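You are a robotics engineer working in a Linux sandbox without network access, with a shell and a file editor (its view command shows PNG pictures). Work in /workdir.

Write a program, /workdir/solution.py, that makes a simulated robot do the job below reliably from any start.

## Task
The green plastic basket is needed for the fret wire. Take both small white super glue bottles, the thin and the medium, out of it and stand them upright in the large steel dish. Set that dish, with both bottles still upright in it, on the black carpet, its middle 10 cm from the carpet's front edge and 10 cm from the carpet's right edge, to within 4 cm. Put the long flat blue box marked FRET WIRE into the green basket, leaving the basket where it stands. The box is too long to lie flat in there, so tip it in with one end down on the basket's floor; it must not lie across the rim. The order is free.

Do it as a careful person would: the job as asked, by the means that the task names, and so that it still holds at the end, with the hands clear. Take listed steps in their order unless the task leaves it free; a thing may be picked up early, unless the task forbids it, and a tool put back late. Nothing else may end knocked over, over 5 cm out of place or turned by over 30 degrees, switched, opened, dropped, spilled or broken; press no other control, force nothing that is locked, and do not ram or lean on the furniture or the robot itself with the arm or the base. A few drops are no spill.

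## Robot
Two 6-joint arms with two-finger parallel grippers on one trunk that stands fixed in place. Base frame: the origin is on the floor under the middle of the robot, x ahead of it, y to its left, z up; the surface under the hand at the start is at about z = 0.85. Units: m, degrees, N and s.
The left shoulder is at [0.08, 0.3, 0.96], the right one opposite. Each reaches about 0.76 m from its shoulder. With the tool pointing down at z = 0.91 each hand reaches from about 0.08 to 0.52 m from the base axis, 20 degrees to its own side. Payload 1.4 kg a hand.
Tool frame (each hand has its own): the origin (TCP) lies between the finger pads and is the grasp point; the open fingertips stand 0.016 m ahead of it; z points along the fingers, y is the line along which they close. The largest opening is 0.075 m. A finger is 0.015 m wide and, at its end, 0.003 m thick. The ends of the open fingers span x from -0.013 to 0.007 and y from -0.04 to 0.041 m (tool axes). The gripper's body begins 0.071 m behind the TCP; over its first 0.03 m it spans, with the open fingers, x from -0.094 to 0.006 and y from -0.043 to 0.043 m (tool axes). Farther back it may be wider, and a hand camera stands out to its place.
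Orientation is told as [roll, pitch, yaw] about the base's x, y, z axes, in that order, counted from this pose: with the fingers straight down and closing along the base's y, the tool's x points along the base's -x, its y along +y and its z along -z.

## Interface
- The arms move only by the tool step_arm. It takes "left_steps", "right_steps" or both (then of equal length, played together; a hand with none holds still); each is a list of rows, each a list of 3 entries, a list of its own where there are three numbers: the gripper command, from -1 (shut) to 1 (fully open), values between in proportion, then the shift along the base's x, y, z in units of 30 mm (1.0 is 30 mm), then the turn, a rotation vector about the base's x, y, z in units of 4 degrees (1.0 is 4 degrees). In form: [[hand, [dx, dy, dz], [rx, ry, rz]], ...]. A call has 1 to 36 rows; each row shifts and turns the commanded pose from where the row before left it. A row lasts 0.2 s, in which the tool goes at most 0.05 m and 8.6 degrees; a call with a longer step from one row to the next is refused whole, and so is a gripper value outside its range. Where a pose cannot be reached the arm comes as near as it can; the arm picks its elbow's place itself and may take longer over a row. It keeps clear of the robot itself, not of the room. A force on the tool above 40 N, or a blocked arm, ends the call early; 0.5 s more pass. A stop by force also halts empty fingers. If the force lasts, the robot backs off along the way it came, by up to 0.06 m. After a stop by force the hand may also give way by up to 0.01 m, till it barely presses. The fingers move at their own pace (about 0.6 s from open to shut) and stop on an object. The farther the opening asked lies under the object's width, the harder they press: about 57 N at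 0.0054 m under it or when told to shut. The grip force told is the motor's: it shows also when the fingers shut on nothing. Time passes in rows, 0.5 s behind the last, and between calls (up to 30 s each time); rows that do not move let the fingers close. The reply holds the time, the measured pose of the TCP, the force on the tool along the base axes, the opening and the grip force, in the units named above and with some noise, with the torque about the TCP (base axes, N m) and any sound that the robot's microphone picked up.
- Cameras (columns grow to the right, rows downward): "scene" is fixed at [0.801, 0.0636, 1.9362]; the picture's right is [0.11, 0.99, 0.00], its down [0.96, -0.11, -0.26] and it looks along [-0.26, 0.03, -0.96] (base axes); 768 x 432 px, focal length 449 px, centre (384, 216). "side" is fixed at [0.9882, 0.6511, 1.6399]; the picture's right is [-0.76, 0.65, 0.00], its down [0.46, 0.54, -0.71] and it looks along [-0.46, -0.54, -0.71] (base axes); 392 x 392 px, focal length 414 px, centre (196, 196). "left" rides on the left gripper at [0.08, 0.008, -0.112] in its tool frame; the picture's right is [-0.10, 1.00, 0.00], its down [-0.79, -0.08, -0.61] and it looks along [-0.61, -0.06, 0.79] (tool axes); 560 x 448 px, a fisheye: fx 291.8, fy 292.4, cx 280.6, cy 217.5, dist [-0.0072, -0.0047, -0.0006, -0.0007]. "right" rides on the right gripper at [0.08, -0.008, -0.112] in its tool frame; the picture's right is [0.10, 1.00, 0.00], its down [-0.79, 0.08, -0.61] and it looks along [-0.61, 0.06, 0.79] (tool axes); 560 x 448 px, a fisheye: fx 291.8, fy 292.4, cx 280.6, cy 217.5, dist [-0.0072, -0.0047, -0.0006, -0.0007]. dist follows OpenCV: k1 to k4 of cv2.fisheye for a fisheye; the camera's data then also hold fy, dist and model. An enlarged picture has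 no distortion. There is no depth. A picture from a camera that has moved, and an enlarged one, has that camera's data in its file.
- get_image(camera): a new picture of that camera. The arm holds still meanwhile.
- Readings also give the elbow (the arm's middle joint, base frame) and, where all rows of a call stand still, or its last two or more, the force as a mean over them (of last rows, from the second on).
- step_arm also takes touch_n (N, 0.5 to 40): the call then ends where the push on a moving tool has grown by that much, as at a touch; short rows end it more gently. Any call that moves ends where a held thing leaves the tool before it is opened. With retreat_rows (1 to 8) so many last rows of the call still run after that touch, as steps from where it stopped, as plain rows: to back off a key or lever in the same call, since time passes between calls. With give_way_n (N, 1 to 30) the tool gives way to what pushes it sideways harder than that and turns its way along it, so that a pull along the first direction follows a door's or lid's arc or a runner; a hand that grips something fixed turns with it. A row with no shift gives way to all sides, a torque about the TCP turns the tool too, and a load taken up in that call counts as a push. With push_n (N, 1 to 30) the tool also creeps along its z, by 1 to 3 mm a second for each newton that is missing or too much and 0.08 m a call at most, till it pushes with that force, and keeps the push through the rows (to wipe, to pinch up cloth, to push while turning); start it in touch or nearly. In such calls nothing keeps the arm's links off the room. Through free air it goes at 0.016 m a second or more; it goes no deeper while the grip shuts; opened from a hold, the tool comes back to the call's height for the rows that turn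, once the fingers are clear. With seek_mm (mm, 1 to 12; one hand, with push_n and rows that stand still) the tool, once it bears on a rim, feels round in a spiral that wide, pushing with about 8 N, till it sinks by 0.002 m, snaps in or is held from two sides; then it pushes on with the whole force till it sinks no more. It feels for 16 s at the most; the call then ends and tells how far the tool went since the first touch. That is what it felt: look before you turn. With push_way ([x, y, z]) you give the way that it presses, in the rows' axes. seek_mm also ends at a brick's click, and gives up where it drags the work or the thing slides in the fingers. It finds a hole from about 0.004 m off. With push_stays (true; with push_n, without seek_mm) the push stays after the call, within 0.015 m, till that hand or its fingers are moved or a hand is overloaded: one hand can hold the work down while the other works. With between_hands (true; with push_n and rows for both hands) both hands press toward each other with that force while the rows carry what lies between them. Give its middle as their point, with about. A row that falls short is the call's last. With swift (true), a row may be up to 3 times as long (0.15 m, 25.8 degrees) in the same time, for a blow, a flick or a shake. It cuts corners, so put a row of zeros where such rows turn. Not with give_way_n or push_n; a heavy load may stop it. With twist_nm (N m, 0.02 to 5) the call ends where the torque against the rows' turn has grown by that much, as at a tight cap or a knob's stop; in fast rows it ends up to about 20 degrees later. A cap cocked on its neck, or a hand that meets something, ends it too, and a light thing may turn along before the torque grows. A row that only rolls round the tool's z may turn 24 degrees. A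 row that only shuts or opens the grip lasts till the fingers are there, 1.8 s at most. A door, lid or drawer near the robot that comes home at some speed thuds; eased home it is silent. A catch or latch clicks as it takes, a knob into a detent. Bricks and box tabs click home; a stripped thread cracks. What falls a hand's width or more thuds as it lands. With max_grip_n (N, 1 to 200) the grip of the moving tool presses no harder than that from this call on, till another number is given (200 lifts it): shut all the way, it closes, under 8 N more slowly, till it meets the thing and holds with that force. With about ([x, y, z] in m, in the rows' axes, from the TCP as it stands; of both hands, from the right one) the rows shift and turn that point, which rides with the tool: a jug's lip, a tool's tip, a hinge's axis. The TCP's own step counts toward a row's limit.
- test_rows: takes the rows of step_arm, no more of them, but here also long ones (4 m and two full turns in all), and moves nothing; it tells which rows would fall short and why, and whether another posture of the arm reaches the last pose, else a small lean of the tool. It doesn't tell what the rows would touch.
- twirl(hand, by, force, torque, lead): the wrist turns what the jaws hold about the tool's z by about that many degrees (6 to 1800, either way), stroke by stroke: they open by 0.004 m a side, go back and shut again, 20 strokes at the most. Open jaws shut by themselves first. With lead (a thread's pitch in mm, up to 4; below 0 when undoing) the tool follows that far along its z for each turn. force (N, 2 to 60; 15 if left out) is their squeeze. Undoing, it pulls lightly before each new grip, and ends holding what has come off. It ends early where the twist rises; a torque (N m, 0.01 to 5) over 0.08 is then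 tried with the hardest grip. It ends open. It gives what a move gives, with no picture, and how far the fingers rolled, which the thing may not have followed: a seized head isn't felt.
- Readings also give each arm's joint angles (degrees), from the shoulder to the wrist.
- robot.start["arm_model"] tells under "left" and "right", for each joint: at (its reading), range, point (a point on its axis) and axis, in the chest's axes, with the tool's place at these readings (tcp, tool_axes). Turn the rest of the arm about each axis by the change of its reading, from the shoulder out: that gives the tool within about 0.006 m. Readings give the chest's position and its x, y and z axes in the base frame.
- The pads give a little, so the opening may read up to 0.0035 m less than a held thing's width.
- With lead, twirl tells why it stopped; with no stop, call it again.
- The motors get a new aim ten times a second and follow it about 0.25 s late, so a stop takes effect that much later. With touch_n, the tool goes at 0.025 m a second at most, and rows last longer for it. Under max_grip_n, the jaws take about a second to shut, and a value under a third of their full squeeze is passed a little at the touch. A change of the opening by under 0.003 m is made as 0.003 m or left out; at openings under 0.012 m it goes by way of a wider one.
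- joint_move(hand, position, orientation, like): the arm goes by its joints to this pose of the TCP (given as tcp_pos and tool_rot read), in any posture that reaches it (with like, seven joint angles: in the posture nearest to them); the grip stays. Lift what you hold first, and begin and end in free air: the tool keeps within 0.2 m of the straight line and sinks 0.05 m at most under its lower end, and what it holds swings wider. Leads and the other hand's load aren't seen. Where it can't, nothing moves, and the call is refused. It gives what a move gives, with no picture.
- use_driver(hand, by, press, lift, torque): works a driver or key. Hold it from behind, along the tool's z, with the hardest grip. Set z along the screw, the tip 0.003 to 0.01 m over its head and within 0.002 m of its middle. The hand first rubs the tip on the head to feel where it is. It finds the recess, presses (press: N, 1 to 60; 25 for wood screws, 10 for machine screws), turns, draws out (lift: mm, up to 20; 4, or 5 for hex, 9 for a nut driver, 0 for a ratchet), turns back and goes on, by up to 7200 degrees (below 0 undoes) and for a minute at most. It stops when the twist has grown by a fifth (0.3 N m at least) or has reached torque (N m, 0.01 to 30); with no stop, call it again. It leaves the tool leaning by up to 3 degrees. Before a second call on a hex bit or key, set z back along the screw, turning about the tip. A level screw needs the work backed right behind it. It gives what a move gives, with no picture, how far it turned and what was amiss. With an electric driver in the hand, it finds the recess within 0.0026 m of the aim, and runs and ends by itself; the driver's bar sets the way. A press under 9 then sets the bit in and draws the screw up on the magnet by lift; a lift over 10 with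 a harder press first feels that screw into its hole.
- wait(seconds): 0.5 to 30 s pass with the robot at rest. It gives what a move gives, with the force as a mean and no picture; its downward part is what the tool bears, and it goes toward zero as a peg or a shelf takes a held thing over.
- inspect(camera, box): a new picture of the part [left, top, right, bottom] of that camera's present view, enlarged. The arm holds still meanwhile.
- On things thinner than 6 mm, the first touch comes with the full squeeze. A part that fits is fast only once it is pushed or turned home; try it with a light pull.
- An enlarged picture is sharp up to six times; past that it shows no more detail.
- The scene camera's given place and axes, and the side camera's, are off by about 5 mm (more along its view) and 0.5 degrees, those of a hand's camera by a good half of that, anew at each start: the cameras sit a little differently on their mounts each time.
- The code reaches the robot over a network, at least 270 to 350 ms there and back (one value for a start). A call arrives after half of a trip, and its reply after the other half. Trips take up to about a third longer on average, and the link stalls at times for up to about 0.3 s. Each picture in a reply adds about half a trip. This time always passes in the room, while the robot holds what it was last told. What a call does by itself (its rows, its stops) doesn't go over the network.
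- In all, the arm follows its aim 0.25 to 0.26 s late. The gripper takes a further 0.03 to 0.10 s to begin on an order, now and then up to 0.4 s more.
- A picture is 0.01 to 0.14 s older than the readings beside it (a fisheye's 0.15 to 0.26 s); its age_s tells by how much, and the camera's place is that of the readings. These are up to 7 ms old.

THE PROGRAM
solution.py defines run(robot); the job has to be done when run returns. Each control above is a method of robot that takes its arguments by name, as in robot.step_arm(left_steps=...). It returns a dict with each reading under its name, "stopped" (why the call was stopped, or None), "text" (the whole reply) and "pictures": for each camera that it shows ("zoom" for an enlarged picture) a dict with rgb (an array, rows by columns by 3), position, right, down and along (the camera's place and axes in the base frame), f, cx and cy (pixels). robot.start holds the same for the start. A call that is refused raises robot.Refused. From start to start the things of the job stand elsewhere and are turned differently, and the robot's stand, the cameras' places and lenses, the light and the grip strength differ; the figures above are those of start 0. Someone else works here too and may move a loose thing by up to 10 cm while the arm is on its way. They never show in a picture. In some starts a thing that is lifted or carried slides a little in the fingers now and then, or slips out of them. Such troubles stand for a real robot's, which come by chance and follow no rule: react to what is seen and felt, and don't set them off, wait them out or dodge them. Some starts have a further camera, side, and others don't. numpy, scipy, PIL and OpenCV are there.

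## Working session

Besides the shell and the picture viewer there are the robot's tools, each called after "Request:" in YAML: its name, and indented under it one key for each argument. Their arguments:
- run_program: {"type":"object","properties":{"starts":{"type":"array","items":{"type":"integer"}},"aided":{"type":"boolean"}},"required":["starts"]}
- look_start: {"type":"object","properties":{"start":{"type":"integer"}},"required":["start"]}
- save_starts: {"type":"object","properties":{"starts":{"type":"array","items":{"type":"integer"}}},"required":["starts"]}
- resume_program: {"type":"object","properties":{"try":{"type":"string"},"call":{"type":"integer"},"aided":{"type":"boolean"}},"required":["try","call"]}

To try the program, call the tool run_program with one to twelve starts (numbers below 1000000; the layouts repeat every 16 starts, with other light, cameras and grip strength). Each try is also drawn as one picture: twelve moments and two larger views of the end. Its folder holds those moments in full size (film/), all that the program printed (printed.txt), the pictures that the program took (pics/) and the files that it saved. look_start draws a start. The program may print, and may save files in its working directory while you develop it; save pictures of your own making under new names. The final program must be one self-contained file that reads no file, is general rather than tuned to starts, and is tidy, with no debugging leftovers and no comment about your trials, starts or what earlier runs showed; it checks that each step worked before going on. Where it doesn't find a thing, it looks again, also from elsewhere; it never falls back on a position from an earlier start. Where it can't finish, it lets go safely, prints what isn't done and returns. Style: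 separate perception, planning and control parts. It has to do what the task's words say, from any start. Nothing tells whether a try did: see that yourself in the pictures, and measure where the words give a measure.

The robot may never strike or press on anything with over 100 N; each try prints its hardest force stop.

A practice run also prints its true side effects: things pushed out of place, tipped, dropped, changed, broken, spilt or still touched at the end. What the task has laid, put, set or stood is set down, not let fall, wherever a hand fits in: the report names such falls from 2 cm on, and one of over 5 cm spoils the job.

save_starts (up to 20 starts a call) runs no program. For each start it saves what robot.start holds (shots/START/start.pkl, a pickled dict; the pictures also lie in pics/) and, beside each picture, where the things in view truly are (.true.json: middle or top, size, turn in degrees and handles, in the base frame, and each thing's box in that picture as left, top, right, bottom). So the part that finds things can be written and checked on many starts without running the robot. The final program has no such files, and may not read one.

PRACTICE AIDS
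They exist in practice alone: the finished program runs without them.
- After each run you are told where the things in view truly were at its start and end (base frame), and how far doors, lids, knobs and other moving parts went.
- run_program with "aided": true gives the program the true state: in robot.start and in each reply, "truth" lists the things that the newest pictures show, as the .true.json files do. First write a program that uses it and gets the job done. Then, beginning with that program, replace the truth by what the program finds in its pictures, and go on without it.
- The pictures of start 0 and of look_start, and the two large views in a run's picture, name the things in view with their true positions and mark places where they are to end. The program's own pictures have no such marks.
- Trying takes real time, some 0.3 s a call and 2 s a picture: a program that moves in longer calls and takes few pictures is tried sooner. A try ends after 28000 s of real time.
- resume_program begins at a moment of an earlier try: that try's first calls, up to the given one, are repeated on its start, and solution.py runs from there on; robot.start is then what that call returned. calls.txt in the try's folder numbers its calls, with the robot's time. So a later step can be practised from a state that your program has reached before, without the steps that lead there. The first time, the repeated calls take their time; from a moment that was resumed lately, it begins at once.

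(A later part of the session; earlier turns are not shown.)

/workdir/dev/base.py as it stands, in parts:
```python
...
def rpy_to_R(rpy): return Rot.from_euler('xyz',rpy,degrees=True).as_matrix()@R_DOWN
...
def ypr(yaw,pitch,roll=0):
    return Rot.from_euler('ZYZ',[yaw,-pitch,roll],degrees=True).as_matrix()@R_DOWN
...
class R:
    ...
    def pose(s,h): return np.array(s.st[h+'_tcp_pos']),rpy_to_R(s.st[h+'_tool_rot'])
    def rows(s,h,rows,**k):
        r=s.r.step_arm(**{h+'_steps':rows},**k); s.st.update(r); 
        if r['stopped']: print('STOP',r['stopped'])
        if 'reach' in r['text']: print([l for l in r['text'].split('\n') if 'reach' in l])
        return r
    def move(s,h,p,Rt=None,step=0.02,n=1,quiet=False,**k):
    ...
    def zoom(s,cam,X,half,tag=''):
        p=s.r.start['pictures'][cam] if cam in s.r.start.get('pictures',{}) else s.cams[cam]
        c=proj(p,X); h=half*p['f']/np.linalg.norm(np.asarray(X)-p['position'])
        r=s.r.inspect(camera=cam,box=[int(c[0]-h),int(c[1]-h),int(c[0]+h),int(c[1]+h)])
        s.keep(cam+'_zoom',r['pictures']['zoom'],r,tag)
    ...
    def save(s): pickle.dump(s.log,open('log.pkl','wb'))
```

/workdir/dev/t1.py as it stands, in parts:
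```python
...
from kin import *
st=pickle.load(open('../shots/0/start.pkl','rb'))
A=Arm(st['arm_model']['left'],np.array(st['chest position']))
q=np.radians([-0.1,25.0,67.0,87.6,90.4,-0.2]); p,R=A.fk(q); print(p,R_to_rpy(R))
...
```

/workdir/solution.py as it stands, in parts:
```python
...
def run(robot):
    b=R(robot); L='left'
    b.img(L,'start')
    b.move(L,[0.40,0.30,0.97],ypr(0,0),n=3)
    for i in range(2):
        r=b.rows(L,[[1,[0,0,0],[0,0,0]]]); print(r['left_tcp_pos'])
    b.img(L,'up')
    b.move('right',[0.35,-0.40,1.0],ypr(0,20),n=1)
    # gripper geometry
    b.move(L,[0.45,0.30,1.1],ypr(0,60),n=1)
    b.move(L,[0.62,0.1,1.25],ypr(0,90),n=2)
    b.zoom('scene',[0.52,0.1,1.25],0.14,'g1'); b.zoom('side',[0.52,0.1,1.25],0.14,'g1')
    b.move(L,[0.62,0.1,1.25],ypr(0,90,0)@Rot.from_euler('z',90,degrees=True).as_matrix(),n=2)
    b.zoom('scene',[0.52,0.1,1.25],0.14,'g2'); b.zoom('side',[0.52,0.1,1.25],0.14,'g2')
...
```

View /workdir/pics/z.png

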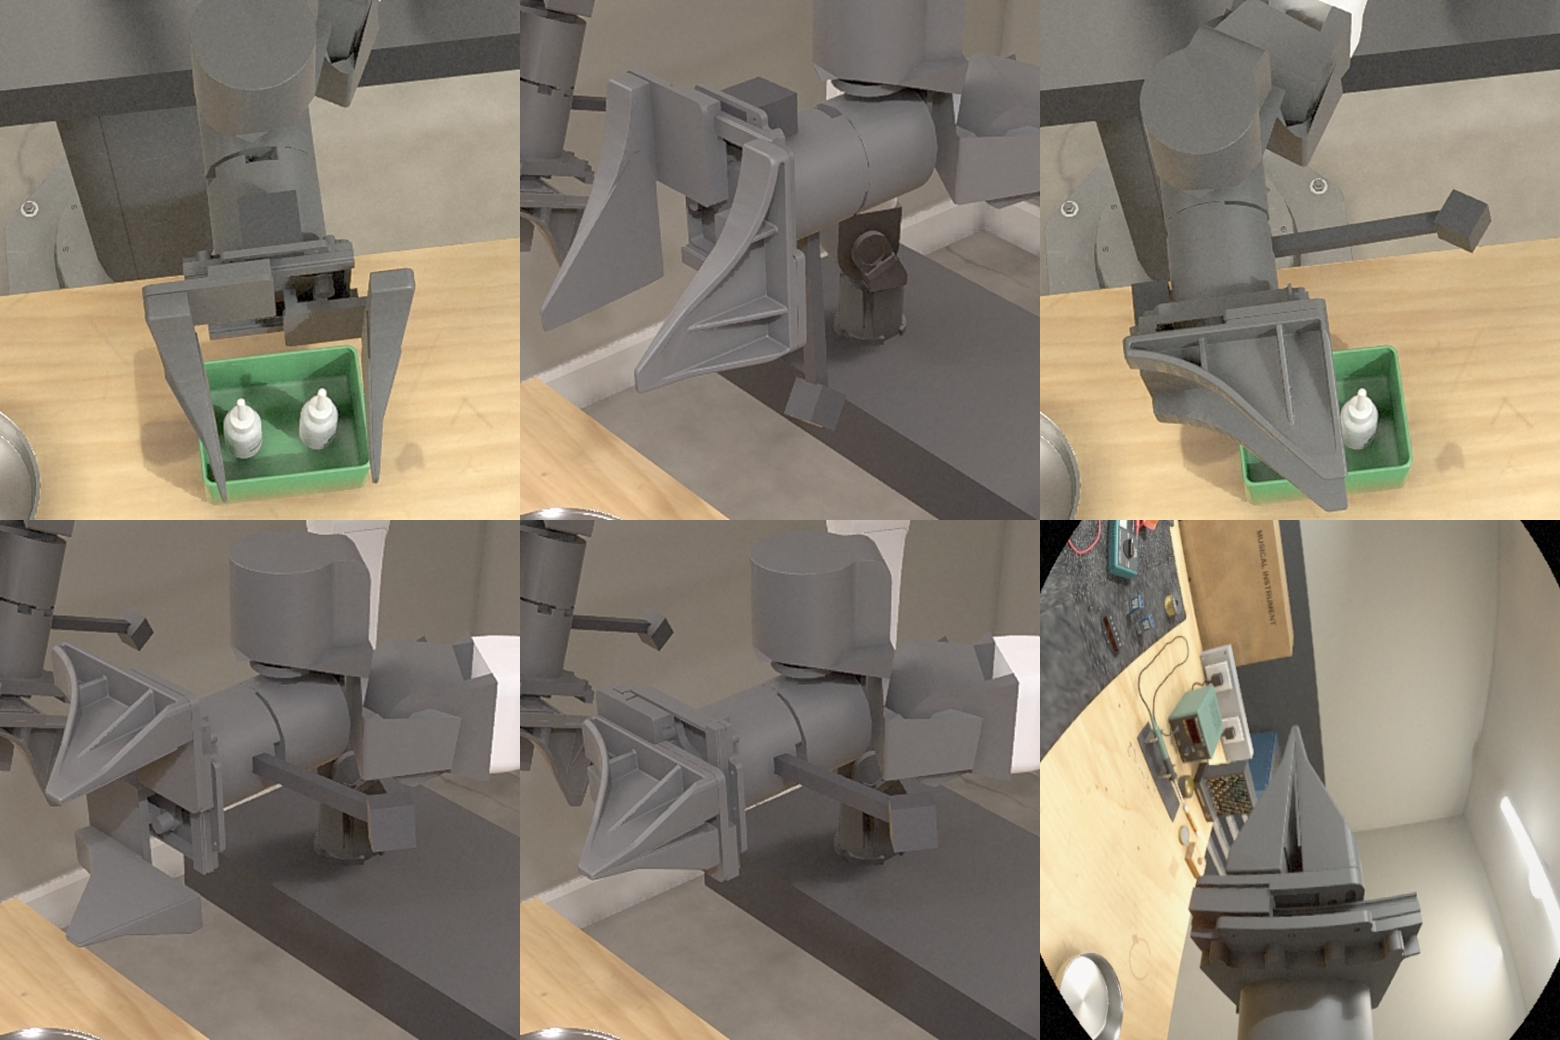

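```bash
cd /workdir; cat > dev/cam.py <<'E'
import numpy as np, cv2
from scipy.spatial.transform import Rotation as Rot
def project(p,X,pos=None,M=None):
    if M is None: M=np.array([p['right'],p['down'],p['along']])
    if pos is None: pos=p['position']
    c=(np.asarray(X,float)-pos)@M.T
    if p.get('model')=='fisheye':
        r=np.hypot(c[...,0],c[...,1]); th=np.arctan2(r,c[...,2]); k=p['dist']
        td=th*(1+k[0]*th**2+k[1]*th**4+k[2]*th**6+k[3]*th**8); s=td/np.maximum(r,1e-9)
        return np.stack([p['cx']+p['f']*c[...,0]*s,p['cy']+p['fy']*c[...,1]*s],-1)
    return np.stack([p['cx']+p['f']*c[...,0]/c[...,2],p['cy']+p['f']*c[...,1]/c[...,2]],-1)
def rect(c,l,w,yaw,z,n=20):
    P=np.array([[-1,-1],[1,-1],[1,1],[-1,1],[-1,-1]])*[l/2,w/2]
    P=np.concatenate([np.linspace(P[i],P[i+1],n) for i in range(4)])
    a=np.radians(yaw); P=P@np.array([[np.cos(a),np.sin(a)],[-np.sin(a),np.cos(a)]])+c[:2]
    return np.c_[P,np.full(len(P),z)]
def circ(c,r,z,n=60):
    a=np.linspace(0,2*np.pi,n); return np.c_[c[0]+r*np.cos(a),c[1]+r*np.sin(a),np.full(n,z)]
def outlines(things):
    o=[]
    for t in things:
        if 'centre' not in t: continue
        c=np.array(t['centre']); f=t['foot_top_z']
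        if 'battery' in t['name'] or 'fret' in t['name']: o+=[rect(c,*t['size'][:2],t['yaw'],z) for z in f]
        elif 'dish' in t['name']: o+=[circ(c,0.074,f[1])]
        elif 'bottle' in t['name']: o+=[circ(c,0.014,z) for z in f]
        elif 'cap' in t['name']: o+=[circ(c,0.002,f[1])]
    return o
def draw(p,os,img=None,col=(255,0,255),**k):
    img=p['rgb'].copy() if img is None else img
    for o in os: cv2.polylines(img,[(np.clip(project(p,o,**k),-3000,3000)*16).astype(np.int32)],False,col,1,cv2.LINE_AA,4)
    return img
def sheet(ims,n,name,scale=1):
    h=max(i.shape[0] for i in ims); w=max(i.shape[1] for i in ims)
    ims=[np.pad(i,((0,h-i.shape[0]),(0,w-i.shape[1]),(0,0))) for i in ims]
    while len(ims)%n: ims.append(ims[0]*0)
    g=np.vstack([np.hstack(ims[i:i+n]) for i in range(0,len(ims),n)])
    if scale!=1: g=cv2.resize(g,None,fx=scale,fy=scale,interpolation=cv2.INTER_AREA)
    cv2.imwrite(name,g[:,:,::-1])
E
cd dev; python3 -c "
import pickle,json
from cam import *
L=pickle.load(open('../runs/003_start0/log.pkl','rb'))
T=json.load(open('../shots/0/pics/000_scene.true.json'))['things']
ims=[draw(l['pic'],outlines(T)) for l in L if l['cam'] in('left','right') and l['tag'] not in('shut','start')]
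sheet(ims,4,'../pics/z.png',0.85)
"
```

```text
(no output)
```

View /workdir/pics/z.png

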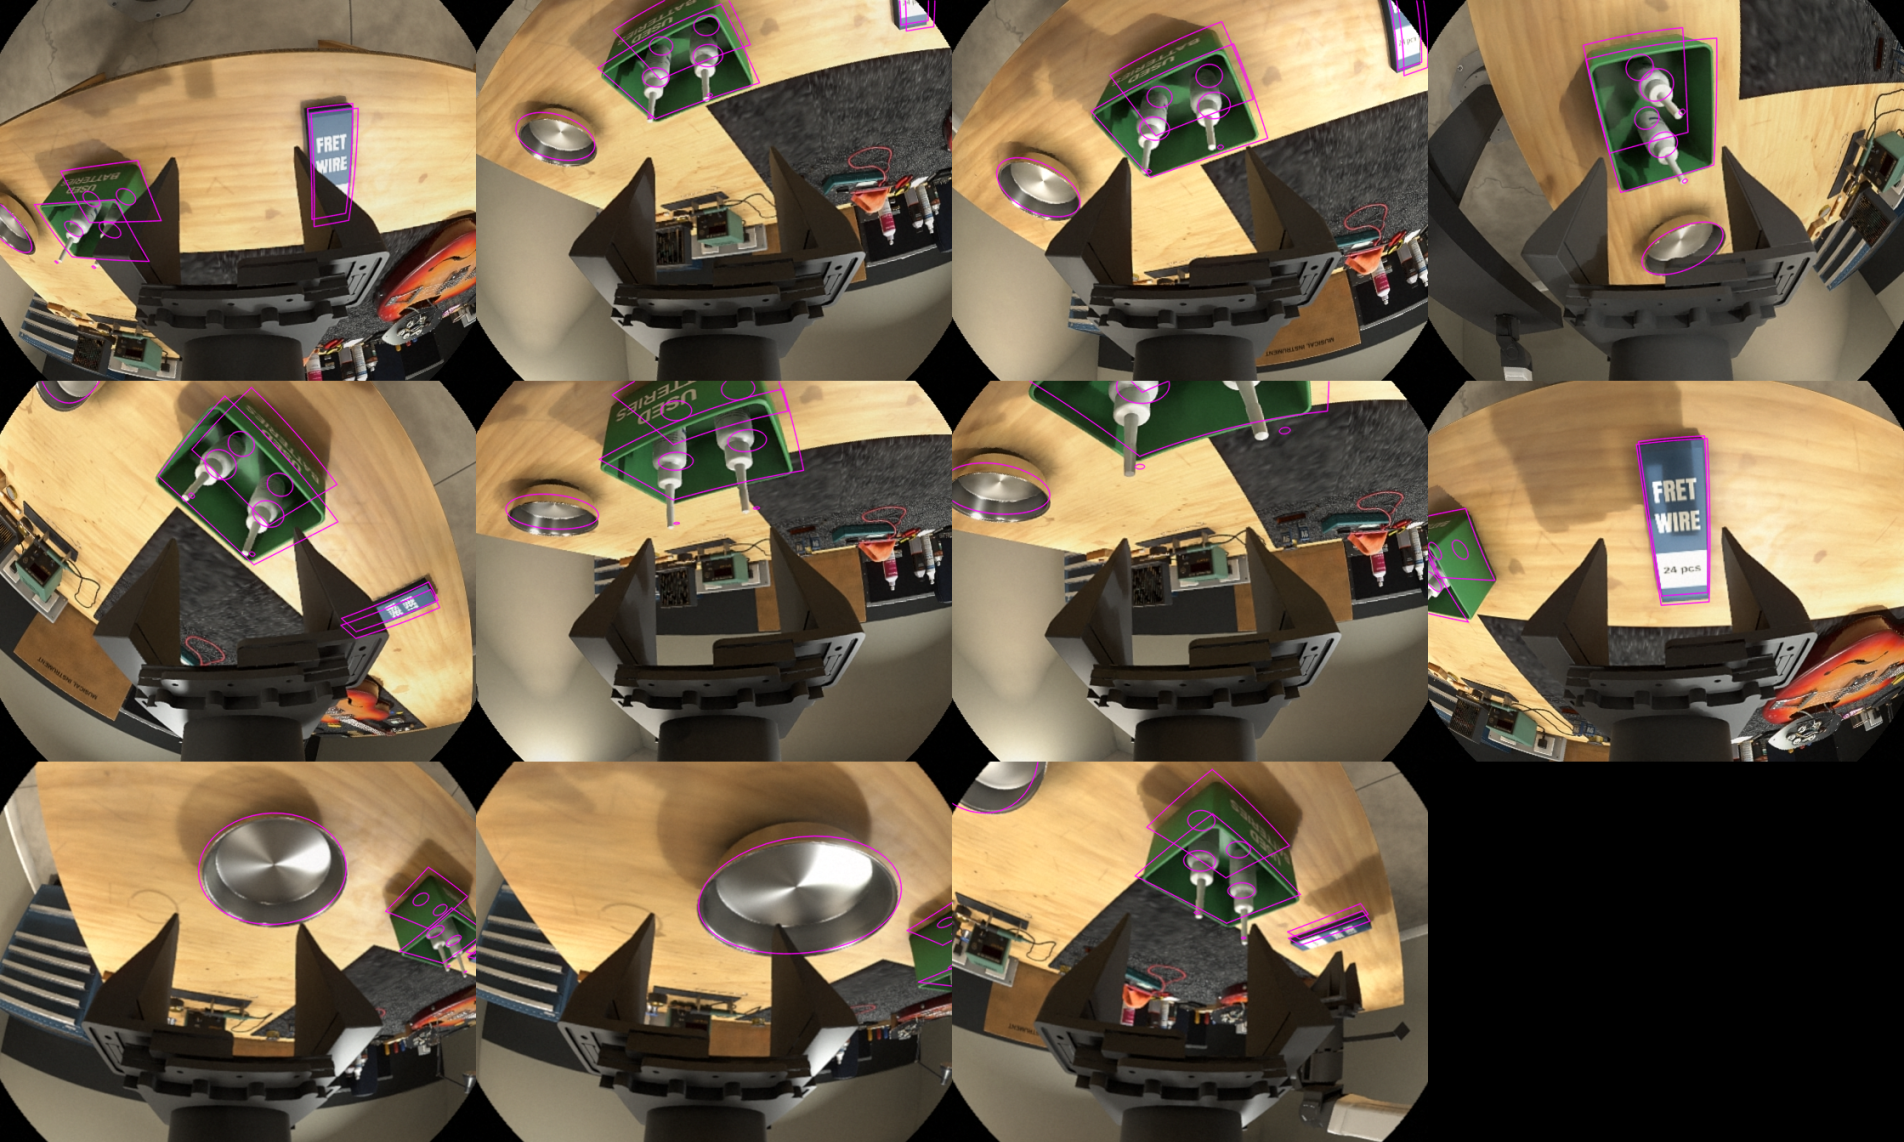

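```bash
cd /workdir
cd dev; cat > ak.py <<'E'
import numpy as np
from scipy.spatial.transform import Rotation
TOOL_DOWN=np.diag([-1.,1.,-1.])
def turn(axis, angle):
    angle=np.asarray(angle,float); c,s=np.cos(angle),np.sin(angle)
    i,j=(axis+1)%3,(axis+2)%3
    m=np.zeros(angle.shape+(3,3)); m[...,axis,axis]=1
    m[...,i,i]=c; m[...,j,j]=c; m[...,j,i]=s; m[...,i,j]=-s
    return m
class Kinematics:
    def __init__(self, model, chest):
        real=[i for i,(lo,hi) in enumerate(model['range']) if hi>lo]
        at=np.radians(model['at'])[real]; rng=np.radians(model['range'])[real]
        pt=np.array(model['point'])[real]+chest; ax=np.array(model['axis'])[real]
        tool=np.array(model['tool_axes']).T
        self.base=np.array([pt[0,0],pt[0,1],pt[1,2]])
        self.offset=np.linalg.norm(pt[1,:2]-pt[0,:2])
        wrist=pt[5]+ax[5]*((pt[4]-pt[5])@ax[5])
        self.upper=np.linalg.norm(pt[2]-pt[1]); self.fore=np.linalg.norm(pt[3]-pt[2]); self.neck=np.linalg.norm(wrist-pt[3])
        self.wrist=tool.T@(wrist-(np.array(model['tcp'])+chest))
        self.limits=np.zeros((6,2))
        q,_=self.inverse(np.array(model['tcp'])+chest,tool)
        sign=np.sign([ax[0,2],1,1,1,ax[4]@np.cross(ax[3],-tool[:,2]),-ax[5]@tool[:,2]])
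        self.limits=np.sort(q[:,None]+sign[:,None]*(rng-at[:,None]),axis=1)
        self.limits[2,0]=0
    def inverse(self,pos,rot):
        w=pos+rot@self.wrist-self.base
        heading=np.arctan2(w[...,1],w[...,0])
        m=turn(2,-heading)@rot@TOOL_DOWN
        pitch=np.arctan2(m[...,0,2],m[...,2,2]); side=np.arcsin(np.clip(-m[...,1,2],-1,1)); roll=np.arctan2(m[...,1,0],m[...,1,1])
        r=np.hypot(w[...,0],w[...,1])-self.offset+self.neck*np.sin(pitch); z=w[...,2]+self.neck*np.cos(pitch)
        c=(r*r+z*z-self.upper**2-self.fore**2)/(2*self.upper*self.fore)
        bend=np.arccos(np.clip(c,-1,1))
        sh=np.arctan2(r,z)-np.arctan2(self.fore*np.sin(bend),self.upper+self.fore*np.cos(bend))
        q=np.stack([heading,sh,bend,np.pi+pitch-sh-bend,side,roll],-1)
        margin=np.minimum(q-self.limits[:,0],self.limits[:,1]-q)
        margin[...,2]-=np.radians(15)+np.maximum(c-1,0)
        return q,np.degrees(margin.min(-1))
E
cat > t2.py <<'E'
import pickle,numpy as np
from ak import *
from base import rpy_to_R
st=pickle.load(open('../shots/0/start.pkl','rb'))
for h in('right','left'):
    K=Kinematics(st['arm_model'][h],np.array(st['chest position']))
    print(K.base,K.offset,K.upper,K.fore,K.neck,K.wrist,np.degrees(K.limits).round(1).tolist())
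L=pickle.load(open('../runs/003_start0/log.pkl','rb'))
for l in L[2:12:3]:
    s=l['st']; q,m=K.inverse(np.array(s['left_tcp_pos']),rpy_to_R(s['left_tool_rot'])); print(np.degrees(q).round(1),s['left_joint angles'])
def grip(c,phi,t,f,sgn):
    r=np.array([np.cos(phi),np.sin(phi),0]); up=np.array([0,0,1.])
    y=sgn*(r*np.cos(f)-up*np.sin(f)); z0=-(up*np.cos(f)+r*np.sin(f))
    x0=np.cross(y,z0); z=z0*np.cos(t)-x0*np.sin(t); x=np.cross(y,z)
    return c+r*0.069,np.c_[x,y,z]
for fl in (10,):
 for t in range(-30,65,5):
    best=(0,)
    for phi in range(0,360,5):
      for sg in(1,-1):
        D=np.arange(0.5,0.8,0.002); c=K.base*[1,1,0]+np.c_[D,0*D,0*D+0.895]
        p,R=grip(c,np.radians(phi),np.radians(t),np.radians(fl),sg)
        q,m=K.inverse(p,R[None].repeat(len(D),0))
        if (m>3).any() and D[m>3].max()>best[0]: best=(round(D[m>3].max(),3),phi,sg,np.degrees(q[m>3][-1]).round().tolist(),(R@[0.088,0.008,-0.122]).round(3))
    print(fl,t,best)
E
python3 t2.py
```

```text
[ 0.06   -0.3001  0.96  ] 0.020000000000000004 0.26403804650087837 0.2522972453278078 0.07404562252201814 [-4.40552467e-02  2.01299937e-05 -1.66306236e-01] [[-148.0, 173.0], [-88.0, 118.0], [0.0, 161.3], [-74.2, 101.8], [-88.0, 88.0], [-118.0, 118.0]]
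[0.06   0.2999 0.96  ] 0.020000000000000004 0.2640351113015085 0.25220931782945694 0.07398469096626153 [-4.39182164e-02  1.67192301e-05 -1.66320577e-01] [[-173.0, 148.0], [-88.0, 118.0], [0.0, 161.3], [-74.3, 101.7], [-88.0, 88.0], [-118.0, 118.0]]
[-26.9  25.6  41.8  22.3  26.8  -0. ] [26.9, 25.6, 0.0, 55.7, 8.4, 116.8, 0.0]
[-31.9  28.2  48.8  12.9  32.  -90.1] [31.9, 28.3, 0.0, 62.5, -0.9, 122.0, -90.0]
[-19.6  23.   49.3  77.8  -0.3  -0.1] [19.6, 23.1, 0.0, 62.8, 64.2, 89.8, -0.1]
[-17.8  26.8  55.3  78.   -0.5  67.9] [17.8, 26.8, 0.0, 68.9, 64.3, 89.5, 67.9]
10 -30 (np.float64(0.666), 205, 1, [8.0, 67.0, 19.0, 76.0, -26.0, 109.0], array([-0.024, -0.028,  0.146]))
10 -25 (np.float64(0.66), 205, 1, [7.0, 66.0, 18.0, 78.0, -21.0, 109.0], array([-0.018, -0.04 ,  0.144]))
10 -20 (np.float64(0.652), 205, 1, [5.0, 64.0, 20.0, 80.0, -16.0, 110.0], array([-0.013, -0.051,  0.141]))
10 -15 (np.float64(0.644), 205, 1, [4.0, 63.0, 20.0, 83.0, -10.0, 111.0], array([-0.007, -0.062,  0.137]))
10 -10 (np.float64(0.636), 205, 1, [3.0, 62.0, 20.0, 85.0, -6.0, 112.0], array([-0.001, -0.073,  0.132]))
10 -5 (np.float64(0.628), 205, 1, [1.0, 62.0, 19.0, 88.0, -1.0, 113.0], array([ 0.005, -0.083,  0.126]))
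10 0 (np.float64(0.618), 205, 1, [-0.0, 61.0, 19.0, 91.0, 4.0, 115.0], array([ 0.011, -0.092,  0.119]))
10 5 (np.float64(0.612), 195, 1, [0.0, 61.0, 18.0, 92.0, 7.0, 105.0], array([-0.001, -0.102,  0.111]))
10 10 (np.float64(0.61), 180, -1, [-2.0, 61.0, 18.0, 91.0, -10.0, -88.0], array([-0.01 ,  0.108,  0.105]))
10 15 (np.float64(0.612), 190, -1, [-2.0, 61.0, 18.0, 88.0, -13.0, -78.0], array([-0.029,  0.113,  0.095]))
10 20 (np.float64(0.618), 200, -1, [-2.0, 61.0, 18.0, 84.0, -15.0, -67.0], array([-0.049,  0.115,  0.085]))
10 25 (np.float64(0.628), 210, -1, [-2.0, 62.0, 18.0, 78.0, -16.0, -57.0], array([-0.07 ,  0.111,  0.074]))
10 30 (np.float64(0.64), 220, -1, [-3.0, 62.0, 19.0, 71.0, -15.0, -46.0], array([-0.09 ,  0.103,  0.062]))
10 35 (np.float64(0.654), 225, -1, [-3.0, 62.0, 20.0, 65.0, -16.0, -41.0], array([-0.101,  0.1  ,  0.05 ]))
10 40 (np.float64(0.67), 230, -1, [-3.0, 64.0, 20.0, 59.0, -16.0, -35.0], array([-0.111,  0.095,  0.038]))
10 45 (np.float64(0.688), 230, -1, [-2.0, 66.0, 18.0, 54.0, -20.0, -35.0], array([-0.111,  0.098,  0.025]))
10 50 (np.float64(0.704), 235, -1, [-2.0, 67.0, 18.0, 47.0, -19.0, -29.0], array([-0.119,  0.091,  0.012]))
10 55 (np.float64(0.72), 235, -1, [-1.0, 69.0, 18.0, 41.0, -22.0, -28.0], array([-0.118,  0.093, -0.001]))
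10 60 (np.float64(0.734), 240, -1, [-2.0, 70.0, 19.0, 32.0, -20.0, -23.0], array([-0.124,  0.084, -0.014]))
```

```bash
cd /workdir; cat dev/base.py > solution.py; cat >> solution.py <<'E'
def truth(b,names=('bottle','steel','battery','fret')):
    r=b.r.get_image(camera='scene'); T={}
    for t in r['truth']:
        T[t['name']]=t
        if any(n in t['name'] for n in names): print('   ',t['name'],t['centre'],t['yaw'],'tilt',t['tilt'],t['foot_top_z'])
    return T
def dgrip(c,phi,t,f,sgn,z):
    phi,t,f=np.radians([phi,t,f])
    r=np.array([np.cos(phi),np.sin(phi),0]); up=np.array([0,0,1.])
    y=sgn*(r*np.cos(f)-up*np.sin(f)); z0=-(up*np.cos(f)+r*np.sin(f))
    x0=np.cross(y,z0); zz=z0*np.cos(t)-x0*np.sin(t); x=np.cross(y,zz)
    return np.array([c[0],c[1],z])+r*0.068,np.c_[x,y,zz]
def g(w): return w/0.075*2-1
def bottle(b,H,src,dst,yaw,yaw2,pitch):
    Rt=ypr(yaw,pitch); z=0.897
    b.g[H]=g(0.046)
    b.move(H,[src[0],src[1],1.03],ypr(yaw-30,35),quiet=True)
    b.move(H,[src[0],src[1],0.98],Rt,n=2); b.img(H,'pre')
    b.move(H,[src[0],src[1],z],Rt,step=0.01,n=2); b.img(H,'at')
    truth(b,('bottle','battery'))
    b.grip(H,-1,max_grip_n=15); b.img(H,'held')
    truth(b,('bottle',))
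    b.move(H,[src[0],src[1],0.985],Rt,step=0.01); b.img(H,'lifted')
    truth(b,('bottle',))
    R2=ypr(yaw2,pitch)
    b.move(H,[dst[0],dst[1],0.985],R2); b.img(H,'over')
    b.move(H,[dst[0],dst[1],0.925],R2,step=0.01,n=2); b.img(H,'over2')
    truth(b,('bottle',))
    for i in range(1):
        r=b.rows(H,[[-1,[0,0,-0.1],[0,0,0]]]*14,touch_n=4); print(r[H+'_tcp_pos'],r[H+'_force'])
    truth(b,('bottle',))
    b.grip(H,g(0.046)); b.img(H,'released')
    p,_=b.pose(H)
    b.move(H,[p[0],p[1],0.99],R2,step=0.01)
    truth(b,('bottle',))
def run(robot):
    b=R(robot); H='right'
    b.move('left',[0.35,0.35,1.0],ypr(0,20),quiet=True)
    b.move('left',[0.12,0.6,1.0],ypr(80,20),quiet=True)
    b.move(H,[0.40,-0.3,1.03],ypr(0,30),quiet=True)
    T=truth(b); d=np.array(T['steel parts dish']['centre'])
    m=T['medium super glue bottle']['centre']; t=T['thin super glue bottle']['centre']
    bottle(b,H,m,d+[0.02,-0.02,0],75,30,35)
    bottle(b,H,t,d+[-0.02,0.02,0],75,30,35)
    b.save()
    b.move(H,[0.45,-0.38,1.0],ypr(20,45),quiet=True)
    p,Rt=dgrip(d,-60,45,10,-1,0.872)
    b.g[H]=g(0.036)
    b.move(H,p+[0,0,0.06],Rt,n=2); b.img(H,'dpre')
    b.move(H,p,Rt,step=0.01,n=2); b.img(H,'dat'); truth(b)
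    b.grip(H,-1,max_grip_n=30); b.img(H,'dheld'); truth(b)
    b.zoom('side',d,0.13,'dheld')
    b.move(H,p+[0,0,0.03],Rt,step=0.004); b.img(H,'dlift'); truth(b)
    b.zoom('side',d,0.13,'dlift')
    b.move(H,p+[0.08,0,0.03],Rt,step=0.008); truth(b)
    r=b.rows(H,[[-1,[0,0,-0.1],[0,0,0]]]*16,touch_n=5); print(r[H+'_tcp_pos'],r[H+'_force']); truth(b)
    b.grip(H,g(0.036)); truth(b)
    p,_=b.pose(H)
    b.move(H,p+[0,0,0.07],Rt,step=0.01); truth(b)
    b.save()
E
```

```text
(no output)
```

Request:
run_program:
  starts: [7]
  aided: true

```text
start 7: the program ran to its end; ended at 107 s after 80 calls; force stops 0; side effects: none; picture: runs/004_start7/film.png
truly, at the start (base frame, m): thin super glue bottle middle [0.452, 0.011, 0.883], turned -90.0 degrees; parts dish top [0.511, -0.243, 0.864], turned 2.0 degrees; medium super glue bottle middle [0.452, -0.049, 0.883], turned -90.0 degrees; steel parts dish middle [0.511, -0.243, 0.871], turned 2.0 degrees; black bench carpet top [0.74, 0.1, 0.856], turned -90.0 degrees; fret wire box middle [0.388, 0.135, 0.857], turned -94.0 degrees; used battery box middle [0.452, -0.019, 0.885], turned -90.0 degrees; glue nozzle cap middle [0.452, -0.049, 0.938], turned -90.0 degrees; glue nozzle cap middle [0.452, 0.011, 0.94], turned -90.0 degrees
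truly, at the end (base frame, m): thin super glue bottle middle [0.55, -0.239, 0.893], turned -138.0 degrees; parts dish top [0.575, -0.257, 0.864], turned 3.0 degrees; medium super glue bottle middle [0.586, -0.274, 0.893], turned -139.0 degrees; steel parts dish middle [0.575, -0.257, 0.871], turned 3.0 degrees; black bench carpet top [0.74, 0.1, 0.856], turned -90.0 degrees; fret wire box middle [0.388, 0.135, 0.857], turned -94.0 degrees; used battery box middle [0.451, -0.022, 0.885], turned -92.0 degrees; glue nozzle cap middle [0.586, -0.274, 0.948], turned -139.0 degrees; glue nozzle cap middle [0.55, -0.239, 0.95], turned -138.0 degrees; cored solder wire middle [0.877, -0.299, 0.851], turned -87.0 degrees; soldering iron middle [0.935, -0.328, 0.889], turned -90.0 degrees; soldering iron cradle middle [0.935, -0.347, 0.873], turned -90.0 degrees; tip tinner tin middle [0.92, -0.51, 0.855], turned -90.0 degrees; single coil pickup middle [0.915, -0.046, 0.863], turned -82.0 degrees; output jack socket middle [0.91, -0.593, 0.883], turned -90.0 degrees; soldering block middle [0.91, -0.59, 0.862], turned -90.0 degrees
0.135, 0.857] -94.0 tilt 0 [0.85, 0.864]
    used battery box [0.451, -0.022, 0.885] -92.0 tilt 0 [0.85, 0.92]
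right err [ -1.4   4.3 -15. ] [ 0.6  1.1 -0.1] F [0.6, -0.4, -0.6] q [-8.7, 30.4, 0.0, 94.7, 21.6, 57.1, -23.9]
    thin super glue bottle [0.484, -0.221, 0.894] -139.0 tilt 6 [0.864, 0.925]
    medium super glue bottle [0.52, -0.262, 0.899] -138.0 tilt 6 [0.869, 0.93]
    steel parts dish [0.509, -0.241, 0.875] 1.0 tilt 6 [0.844, 0.906]
    fret wire box [0.388, 0.135, 0.857] -94.0 tilt 0 [0.85, 0.864]
    used battery box [0.451, -0.022, 0.885] -92.0 tilt 0 [0.85, 0.92]
right err [-15.8  -5.3  -8.7] [-2.5  3.   0.4] F [-11.4, 1.0, -2.1] q [-7.7, 46.6, 0.0, 64.6, 37.8, 60.2, -25.5]
    thin super glue bottle [0.548, -0.233, 0.896] -138.0 tilt 9 [0.864, 0.928]
    medium super glue bottle [0.585, -0.273, 0.902] -138.0 tilt 9 [0.871, 0.934]
    steel parts dish [0.574, -0.254, 0.877] 2.0 tilt 9 [0.843, 0.911]
    fret wire box [0.388, 0.135, 0.857] -94.0 tilt 0 [0.85, 0.864]
    used battery box [0.451, -0.022, 0.885] -92.0 tilt 0 [0.85, 0.92]
STOP stopped in row 3 (right hand): the force on the tool changed by as much as was asked; the commanded pose now lies on the row's line, as far along as the tool got
[0.6087, -0.3075, 0.8929] [0.1, -0.9, -0.5]
    thin super glue bottle [0.549, -0.233, 0.896] -138.0 tilt 9 [0.864, 0.928]
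    medium super glue bottle [0.585, -0.273, 0.902] -138.0 tilt 9 [0.871, 0.934]
    steel parts dish [0.574, -0.254, 0.877] 1.0 tilt 9 [0.844, 0.91]
    fret wire box [0.388, 0.135, 0.857] -94.0 tilt 0 [0.85, 0.864]
    used battery box [0.451, -0.022, 0.885] -92.0 tilt 0 [0.85, 0.92]
grip 0.0363 0.1
    thin super glue bottle [0.55, -0.239, 0.893] -138.0 tilt 0 [0.864, 0.923]
    medium super glue bottle [0.586, -0.274, 0.893] -139.0 tilt 0 [0.864, 0.922]
    steel parts dish [0.575, -0.257, 0.871] 3.0 tilt 0 [0.85, 0.892]
    fret wire box [0.388, 0.135, 0.857] -94.0 tilt 0 [0.85, 0.864]
    used battery box [0.451, -0.022, 0.885] -92.0 tilt 0 [0.85, 0.92]
right err [ 1.2  1.9 -9.3] [-0.5  0.6  0.3] F [5.7, -0.8, -1.0] q [-8.2, 43.5, 0.0, 57.7, 45.1, 58.0, -24.4]
    thin super glue bottle [0.55, -0.239, 0.893] -138.0 tilt 0 [0.864, 0.923]
    medium super glue bottle [0.586, -0.274, 0.893] -139.0 tilt 0 [0.864, 0.922]
    steel parts dish [0.575, -0.257, 0.871] 3.0 tilt 0 [0.85, 0.892]
    fret wire box [0.388, 0.135, 0.857] -94.0 tilt 0 [0.85, 0.864]
    used battery box [0.451, -0.022, 0.885] -92.0 tilt 0 [0.85, 0.92]
```

```bash
cd /workdir; grep -v "fret\|^    used" runs/004_start7/printed.txt | sed 's/ super glue bottle//; s/ q \[.*//' | cut -c1-110 | head -75; cd dev; python3 -c "
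import pickle,json
from cam import *
L=pickle.load(open('../runs/004_start7/log.pkl','rb'))
ims=[l['pic']['rgb'] for l in L[:7]+L[14:] if l['tag'] not in('held',)]
sheet(ims,4,'../pics/z.png',0.75)
"
```

```text
    thin [0.452, 0.011, 0.883] -90.0 tilt 0 [0.854, 0.913]
    medium [0.452, -0.049, 0.883] -90.0 tilt 0 [0.854, 0.912]
    steel parts dish [0.511, -0.243, 0.871] 2.0 tilt 0 [0.85, 0.892]
right err [0.  3.8 4. ] [ 0.2 -0.7  0.4] F [-2.7, -0.4, 0.8]
right err [-0.6  2.2 -0.2] [-0.2  0.1  0.4] F [-2.6, 0.5, -0.8]
right err [3.7 0.  4.6] [-0.1 -0.2 -0.2] F [2.5, 2.0, 3.2]
right err [5.5 2.9 0.6] [ 1.1 -1.2  0.4] F [2.6, 0.7, 2.9]
    thin [0.452, 0.011, 0.883] -90.0 tilt 0 [0.854, 0.913]
    medium [0.452, -0.049, 0.883] -90.0 tilt 0 [0.854, 0.912]
grip 0.0278 13.8
    thin [0.452, 0.01, 0.883] -91.0 tilt 0 [0.854, 0.913]
    medium [0.452, -0.051, 0.883] -91.0 tilt 0 [0.854, 0.912]
right err [ -7.1  -4.3 -16.6] [-1.4  2.9 -0.1] F [4.1, 1.8, -1.8]
    thin [0.452, 0.008, 0.883] -92.0 tilt 0 [0.854, 0.913]
    medium [0.442, -0.058, 0.956] -92.0 tilt 5 [0.925, 0.986]
right err [-2.2  1.3  9.5] [-0.6 -0.4  0.2] F [-5.0, -0.6, -2.5]
right err [ 2.9 -1.6  4.4] [-0.5 -0.8 -0.4] F [0.5, 0.1, 2.6]
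right err [ 0.8 -0.3 -1.3] [-0.  -0.  -0.1] F [-5.4, 0.1, -1.4]
    thin [0.452, 0.008, 0.883] -92.0 tilt 0 [0.854, 0.913]
    medium [0.527, -0.265, 0.913] -137.0 tilt 2 [0.884, 0.943]
STOP stopped in row 6 (right hand): the force on the tool changed by as much as was asked; the commanded pose 
[0.5296, -0.2632, 0.9099] [-0.6, 0.6, -0.5]
    thin [0.452, 0.008, 0.883] -92.0 tilt 0 [0.854, 0.913]
    medium [0.525, -0.265, 0.899] -137.0 tilt 2 [0.869, 0.929]
grip 0.0459 0.0
right err [-0.9 -0.1 -8.3] [ 0.2  0.6 -0.1] F [-0.9, 1.0, -3.9]
    thin [0.452, 0.008, 0.883] -92.0 tilt 0 [0.854, 0.913]
    medium [0.524, -0.265, 0.893] -137.0 tilt 0 [0.864, 0.922]
right err [0.1 1.4 2.9] [-0.2 -0.9 -0.3] F [1.8, 2.7, 1.4]
right err [0.4 0.6 1.1] [-0.  -0.4 -0.1] F [-1.3, -0.4, 0.1]
right err [ 0.7 -2.1 -1.6] [-0.4  1.1  0.3] F [-9.1, -4.3, -0.4]
right err [ 1.3  0.8 -6.6] [0.2 0.4 0.1] F [8.2, 5.1, 1.0]
    thin [0.452, 0.008, 0.883] -92.0 tilt 0 [0.854, 0.913]
    medium [0.524, -0.265, 0.893] -137.0 tilt 0 [0.864, 0.922]
grip 0.0274 13.1
    thin [0.452, 0.008, 0.883] -92.0 tilt 0 [0.854, 0.913]
    medium [0.524, -0.265, 0.893] -137.0 tilt 0 [0.864, 0.922]
right err [-1.3 -1.5 -3.6] [-0.2  0.7  0.1] F [-2.3, -2.4, -2.8]
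    thin [0.45, 0.006, 0.975] -92.0 tilt 0 [0.945, 1.004]
    medium [0.524, -0.265, 0.893] -137.0 tilt 0 [0.864, 0.922]
right err [-1.1  2.2 -0.1] [-0.4  0.3  0.3] F [1.1, 0.4, -2.5]
right err [ 0.  -1.1  9.5] [-0.1 -1.4 -0.2] F [0.3, 0.5, 1.5]
right err [-0.5 -1.5 -0.9] [-0.1  0.  -0.2] F [-6.5, 0.2, -0.9]
    thin [0.488, -0.224, 0.919] -137.0 tilt 0 [0.89, 0.948]
    medium [0.524, -0.265, 0.893] -137.0 tilt 0 [0.864, 0.922]
STOP stopped in row 5 (right hand): the force on the tool changed by as much as was asked; the commanded pose 
[0.4893, -0.2247, 0.9144] [-5.8, 0.0, -1.8]
    thin [0.487, -0.225, 0.91] -137.0 tilt 1 [0.88, 0.939]
    medium [0.524, -0.265, 0.893] -137.0 tilt 0 [0.864, 0.922]
grip 0.0462 0.1
right err [ 2.7  0.3 -4.6] [-0.2  0.4 -0.2] F [-0.5, 0.5, -2.2]
    thin [0.486, -0.224, 0.893] -137.0 tilt 0 [0.864, 0.923]
    medium [0.524, -0.265, 0.893] -137.0 tilt 0 [0.864, 0.922]
right err [-3.1 -2.7  2.4] [-0.5 -0.8 -0.3] F [-9.2, 1.5, -2.1]
right err [ 0.6 -0.4  1.1] [-0.2 -0.4  0. ] F [-6.7, 1.4, -1.2]
right err [3.4 0.5 4.9] [-0.  -0.5  0.2] F [-0.6, 0.3, 2.4]
right err [1.5 1.2 1.3] [ 0.5 -0.4  0.1] F [1.6, -0.8, 2.3]
    thin [0.486, -0.224, 0.893] -137.0 tilt 0 [0.864, 0.923]
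    medium [0.524, -0.265, 0.893] -137.0 tilt 0 [0.864, 0.922]
    steel parts dish [0.511, -0.243, 0.871] 2.0 tilt 0 [0.85, 0.892]
grip 0.0048 45.3
    thin [0.485, -0.222, 0.894] -137.0 tilt 3 [0.864, 0.924]
    medium [0.522, -0.263, 0.897] -137.0 tilt 3 [0.867, 0.926]
    steel parts dish [0.51, -0.242, 0.873] 2.0 tilt 3 [0.847, 0.9]
right err [ -1.4   4.3 -15. ] [ 0.6  1.1 -0.1] F [0.6, -0.4, -0.6]
    thin [0.484, -0.221, 0.894] -139.0 tilt 6 [0.864, 0.925]
    medium [0.52, -0.262, 0.899] -138.0 tilt 6 [0.869, 0.93]
    steel parts dish [0.509, -0.241, 0.875] 1.0 tilt 6 [0.844, 0.906]
right err [-15.8  -5.3  -8.7] [-2.5  3.   0.4] F [-11.4, 1.0, -2.1]
    thin [0.548, -0.233, 0.896] -138.0 tilt 9 [0.864, 0.928]
    medium [0.585, -0.273, 0.902] -138.0 tilt 9 [0.871, 0.934]
    steel parts dish [0.574, -0.254, 0.877] 2.0 tilt 9 [0.843, 0.911]
STOP stopped in row 3 (right hand): the force on the tool changed by as much as was asked; the commanded pose 
[0.6087, -0.3075, 0.8929] [0.1, -0.9, -0.5]
    thin [0.549, -0.233, 0.896] -138.0 tilt 9 [0.864, 0.928]
```

View /workdir/pics/z.png

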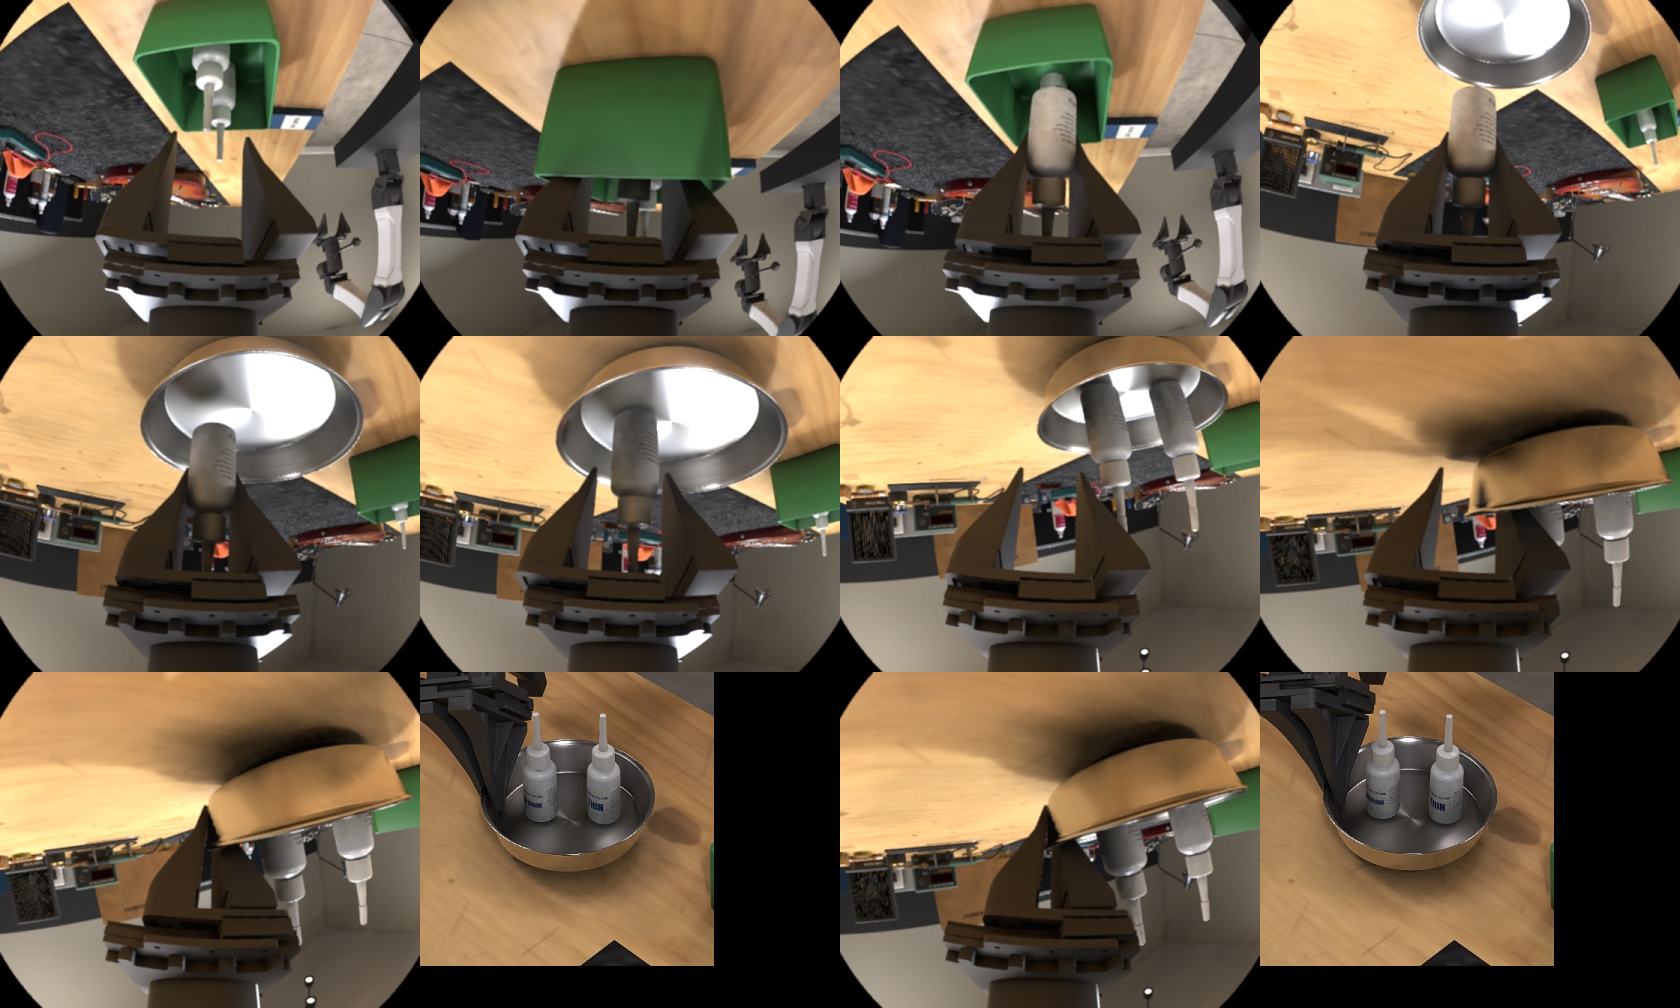

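```bash
cd /workdir
cat dev/base.py dev/ak.py > solution.py; cat >> solution.py <<'E'
def fwd(K,q):
    pitch=q[1]+q[2]+q[3]-np.pi
    r=K.offset+K.upper*np.sin(q[1])+K.fore*np.sin(q[1]+q[2])-K.neck*np.sin(pitch)
    z=K.upper*np.cos(q[1])+K.fore*np.cos(q[1]+q[2])-K.neck*np.cos(pitch)
    rot=turn(2,q[0])@turn(1,pitch)@turn(0,q[4])@turn(2,q[5])@TOOL_DOWN
    return K.base+[r*np.cos(q[0]),r*np.sin(q[0]),z]-rot@K.wrist,rot
def run(robot):
    b=R(robot); rng=np.random.default_rng(0); log=[]
    H=('left','right')
    K={h:Kinematics(robot.start['arm_model'][h],np.array(robot.start['chest position'])) for h in H}
    cmd={h:b.pose(h) for h in H}; qc={h:K[h].inverse(*cmd[h])[0] for h in H}
    def go(qs,n,hold=0):
        rows={}
        for h in H:
            rows[h+'_steps']=[]
            for f in np.linspace(0,1,n+1)[1:]:
                p,Rr=fwd(K[h],qc[h]+(qs[h]-qc[h])*f)
                rows[h+'_steps'].append([1,list((p-cmd[h][0])/0.03),list(Rot.from_matrix(Rr@cmd[h][1].T).as_rotvec(degrees=True)/4)]); cmd[h]=(p,Rr)
            rows[h+'_steps']+=[[1,[0,0,0],[0,0,0]]]*hold
            qc[h]=qs[h].copy()
        r=robot.step_arm(**rows); b.st.update(r)
        if r['stopped'] or 'reach' in r['text']: print(r['text'])
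        log.append(dict(n=n,hold=hold,t=r['time_s'],**{h:dict(qc=qc[h].copy(),q=K[h].inverse(*b.pose(h))[0],qr=r[h+'_joint angles'],F=r[h+'_force'],T=r[h+'_ft_torque'],cmd=cmd[h],pose=b.pose(h)) for h in H}))
    go({h:qc[h]+np.radians([0,-10,-5,-5,0,0]) for h in H},12)
    for centre in ([0,15,70,55,0,0],[0,45,35,50,0,0]):
        c=np.radians(centre)
        go({h:c for h in H},16)
        for i in range(14):
            go({h:c+np.radians(rng.uniform(-1,1,6)*[12,5,7,10,15,25]) for h in H},int(rng.choice([12,20])))
            if i%3==0: go(dict(qc),1,3)
            if i%2==0:
                d={h:np.radians(rng.choice([-1,1],6)*0.5) for h in H}
                for k in range(5): go({h:qc[h]+d[h] for h in H},1)
    pickle.dump(log,open('log.pkl','wb'))
E
```

```text
(no output)
```

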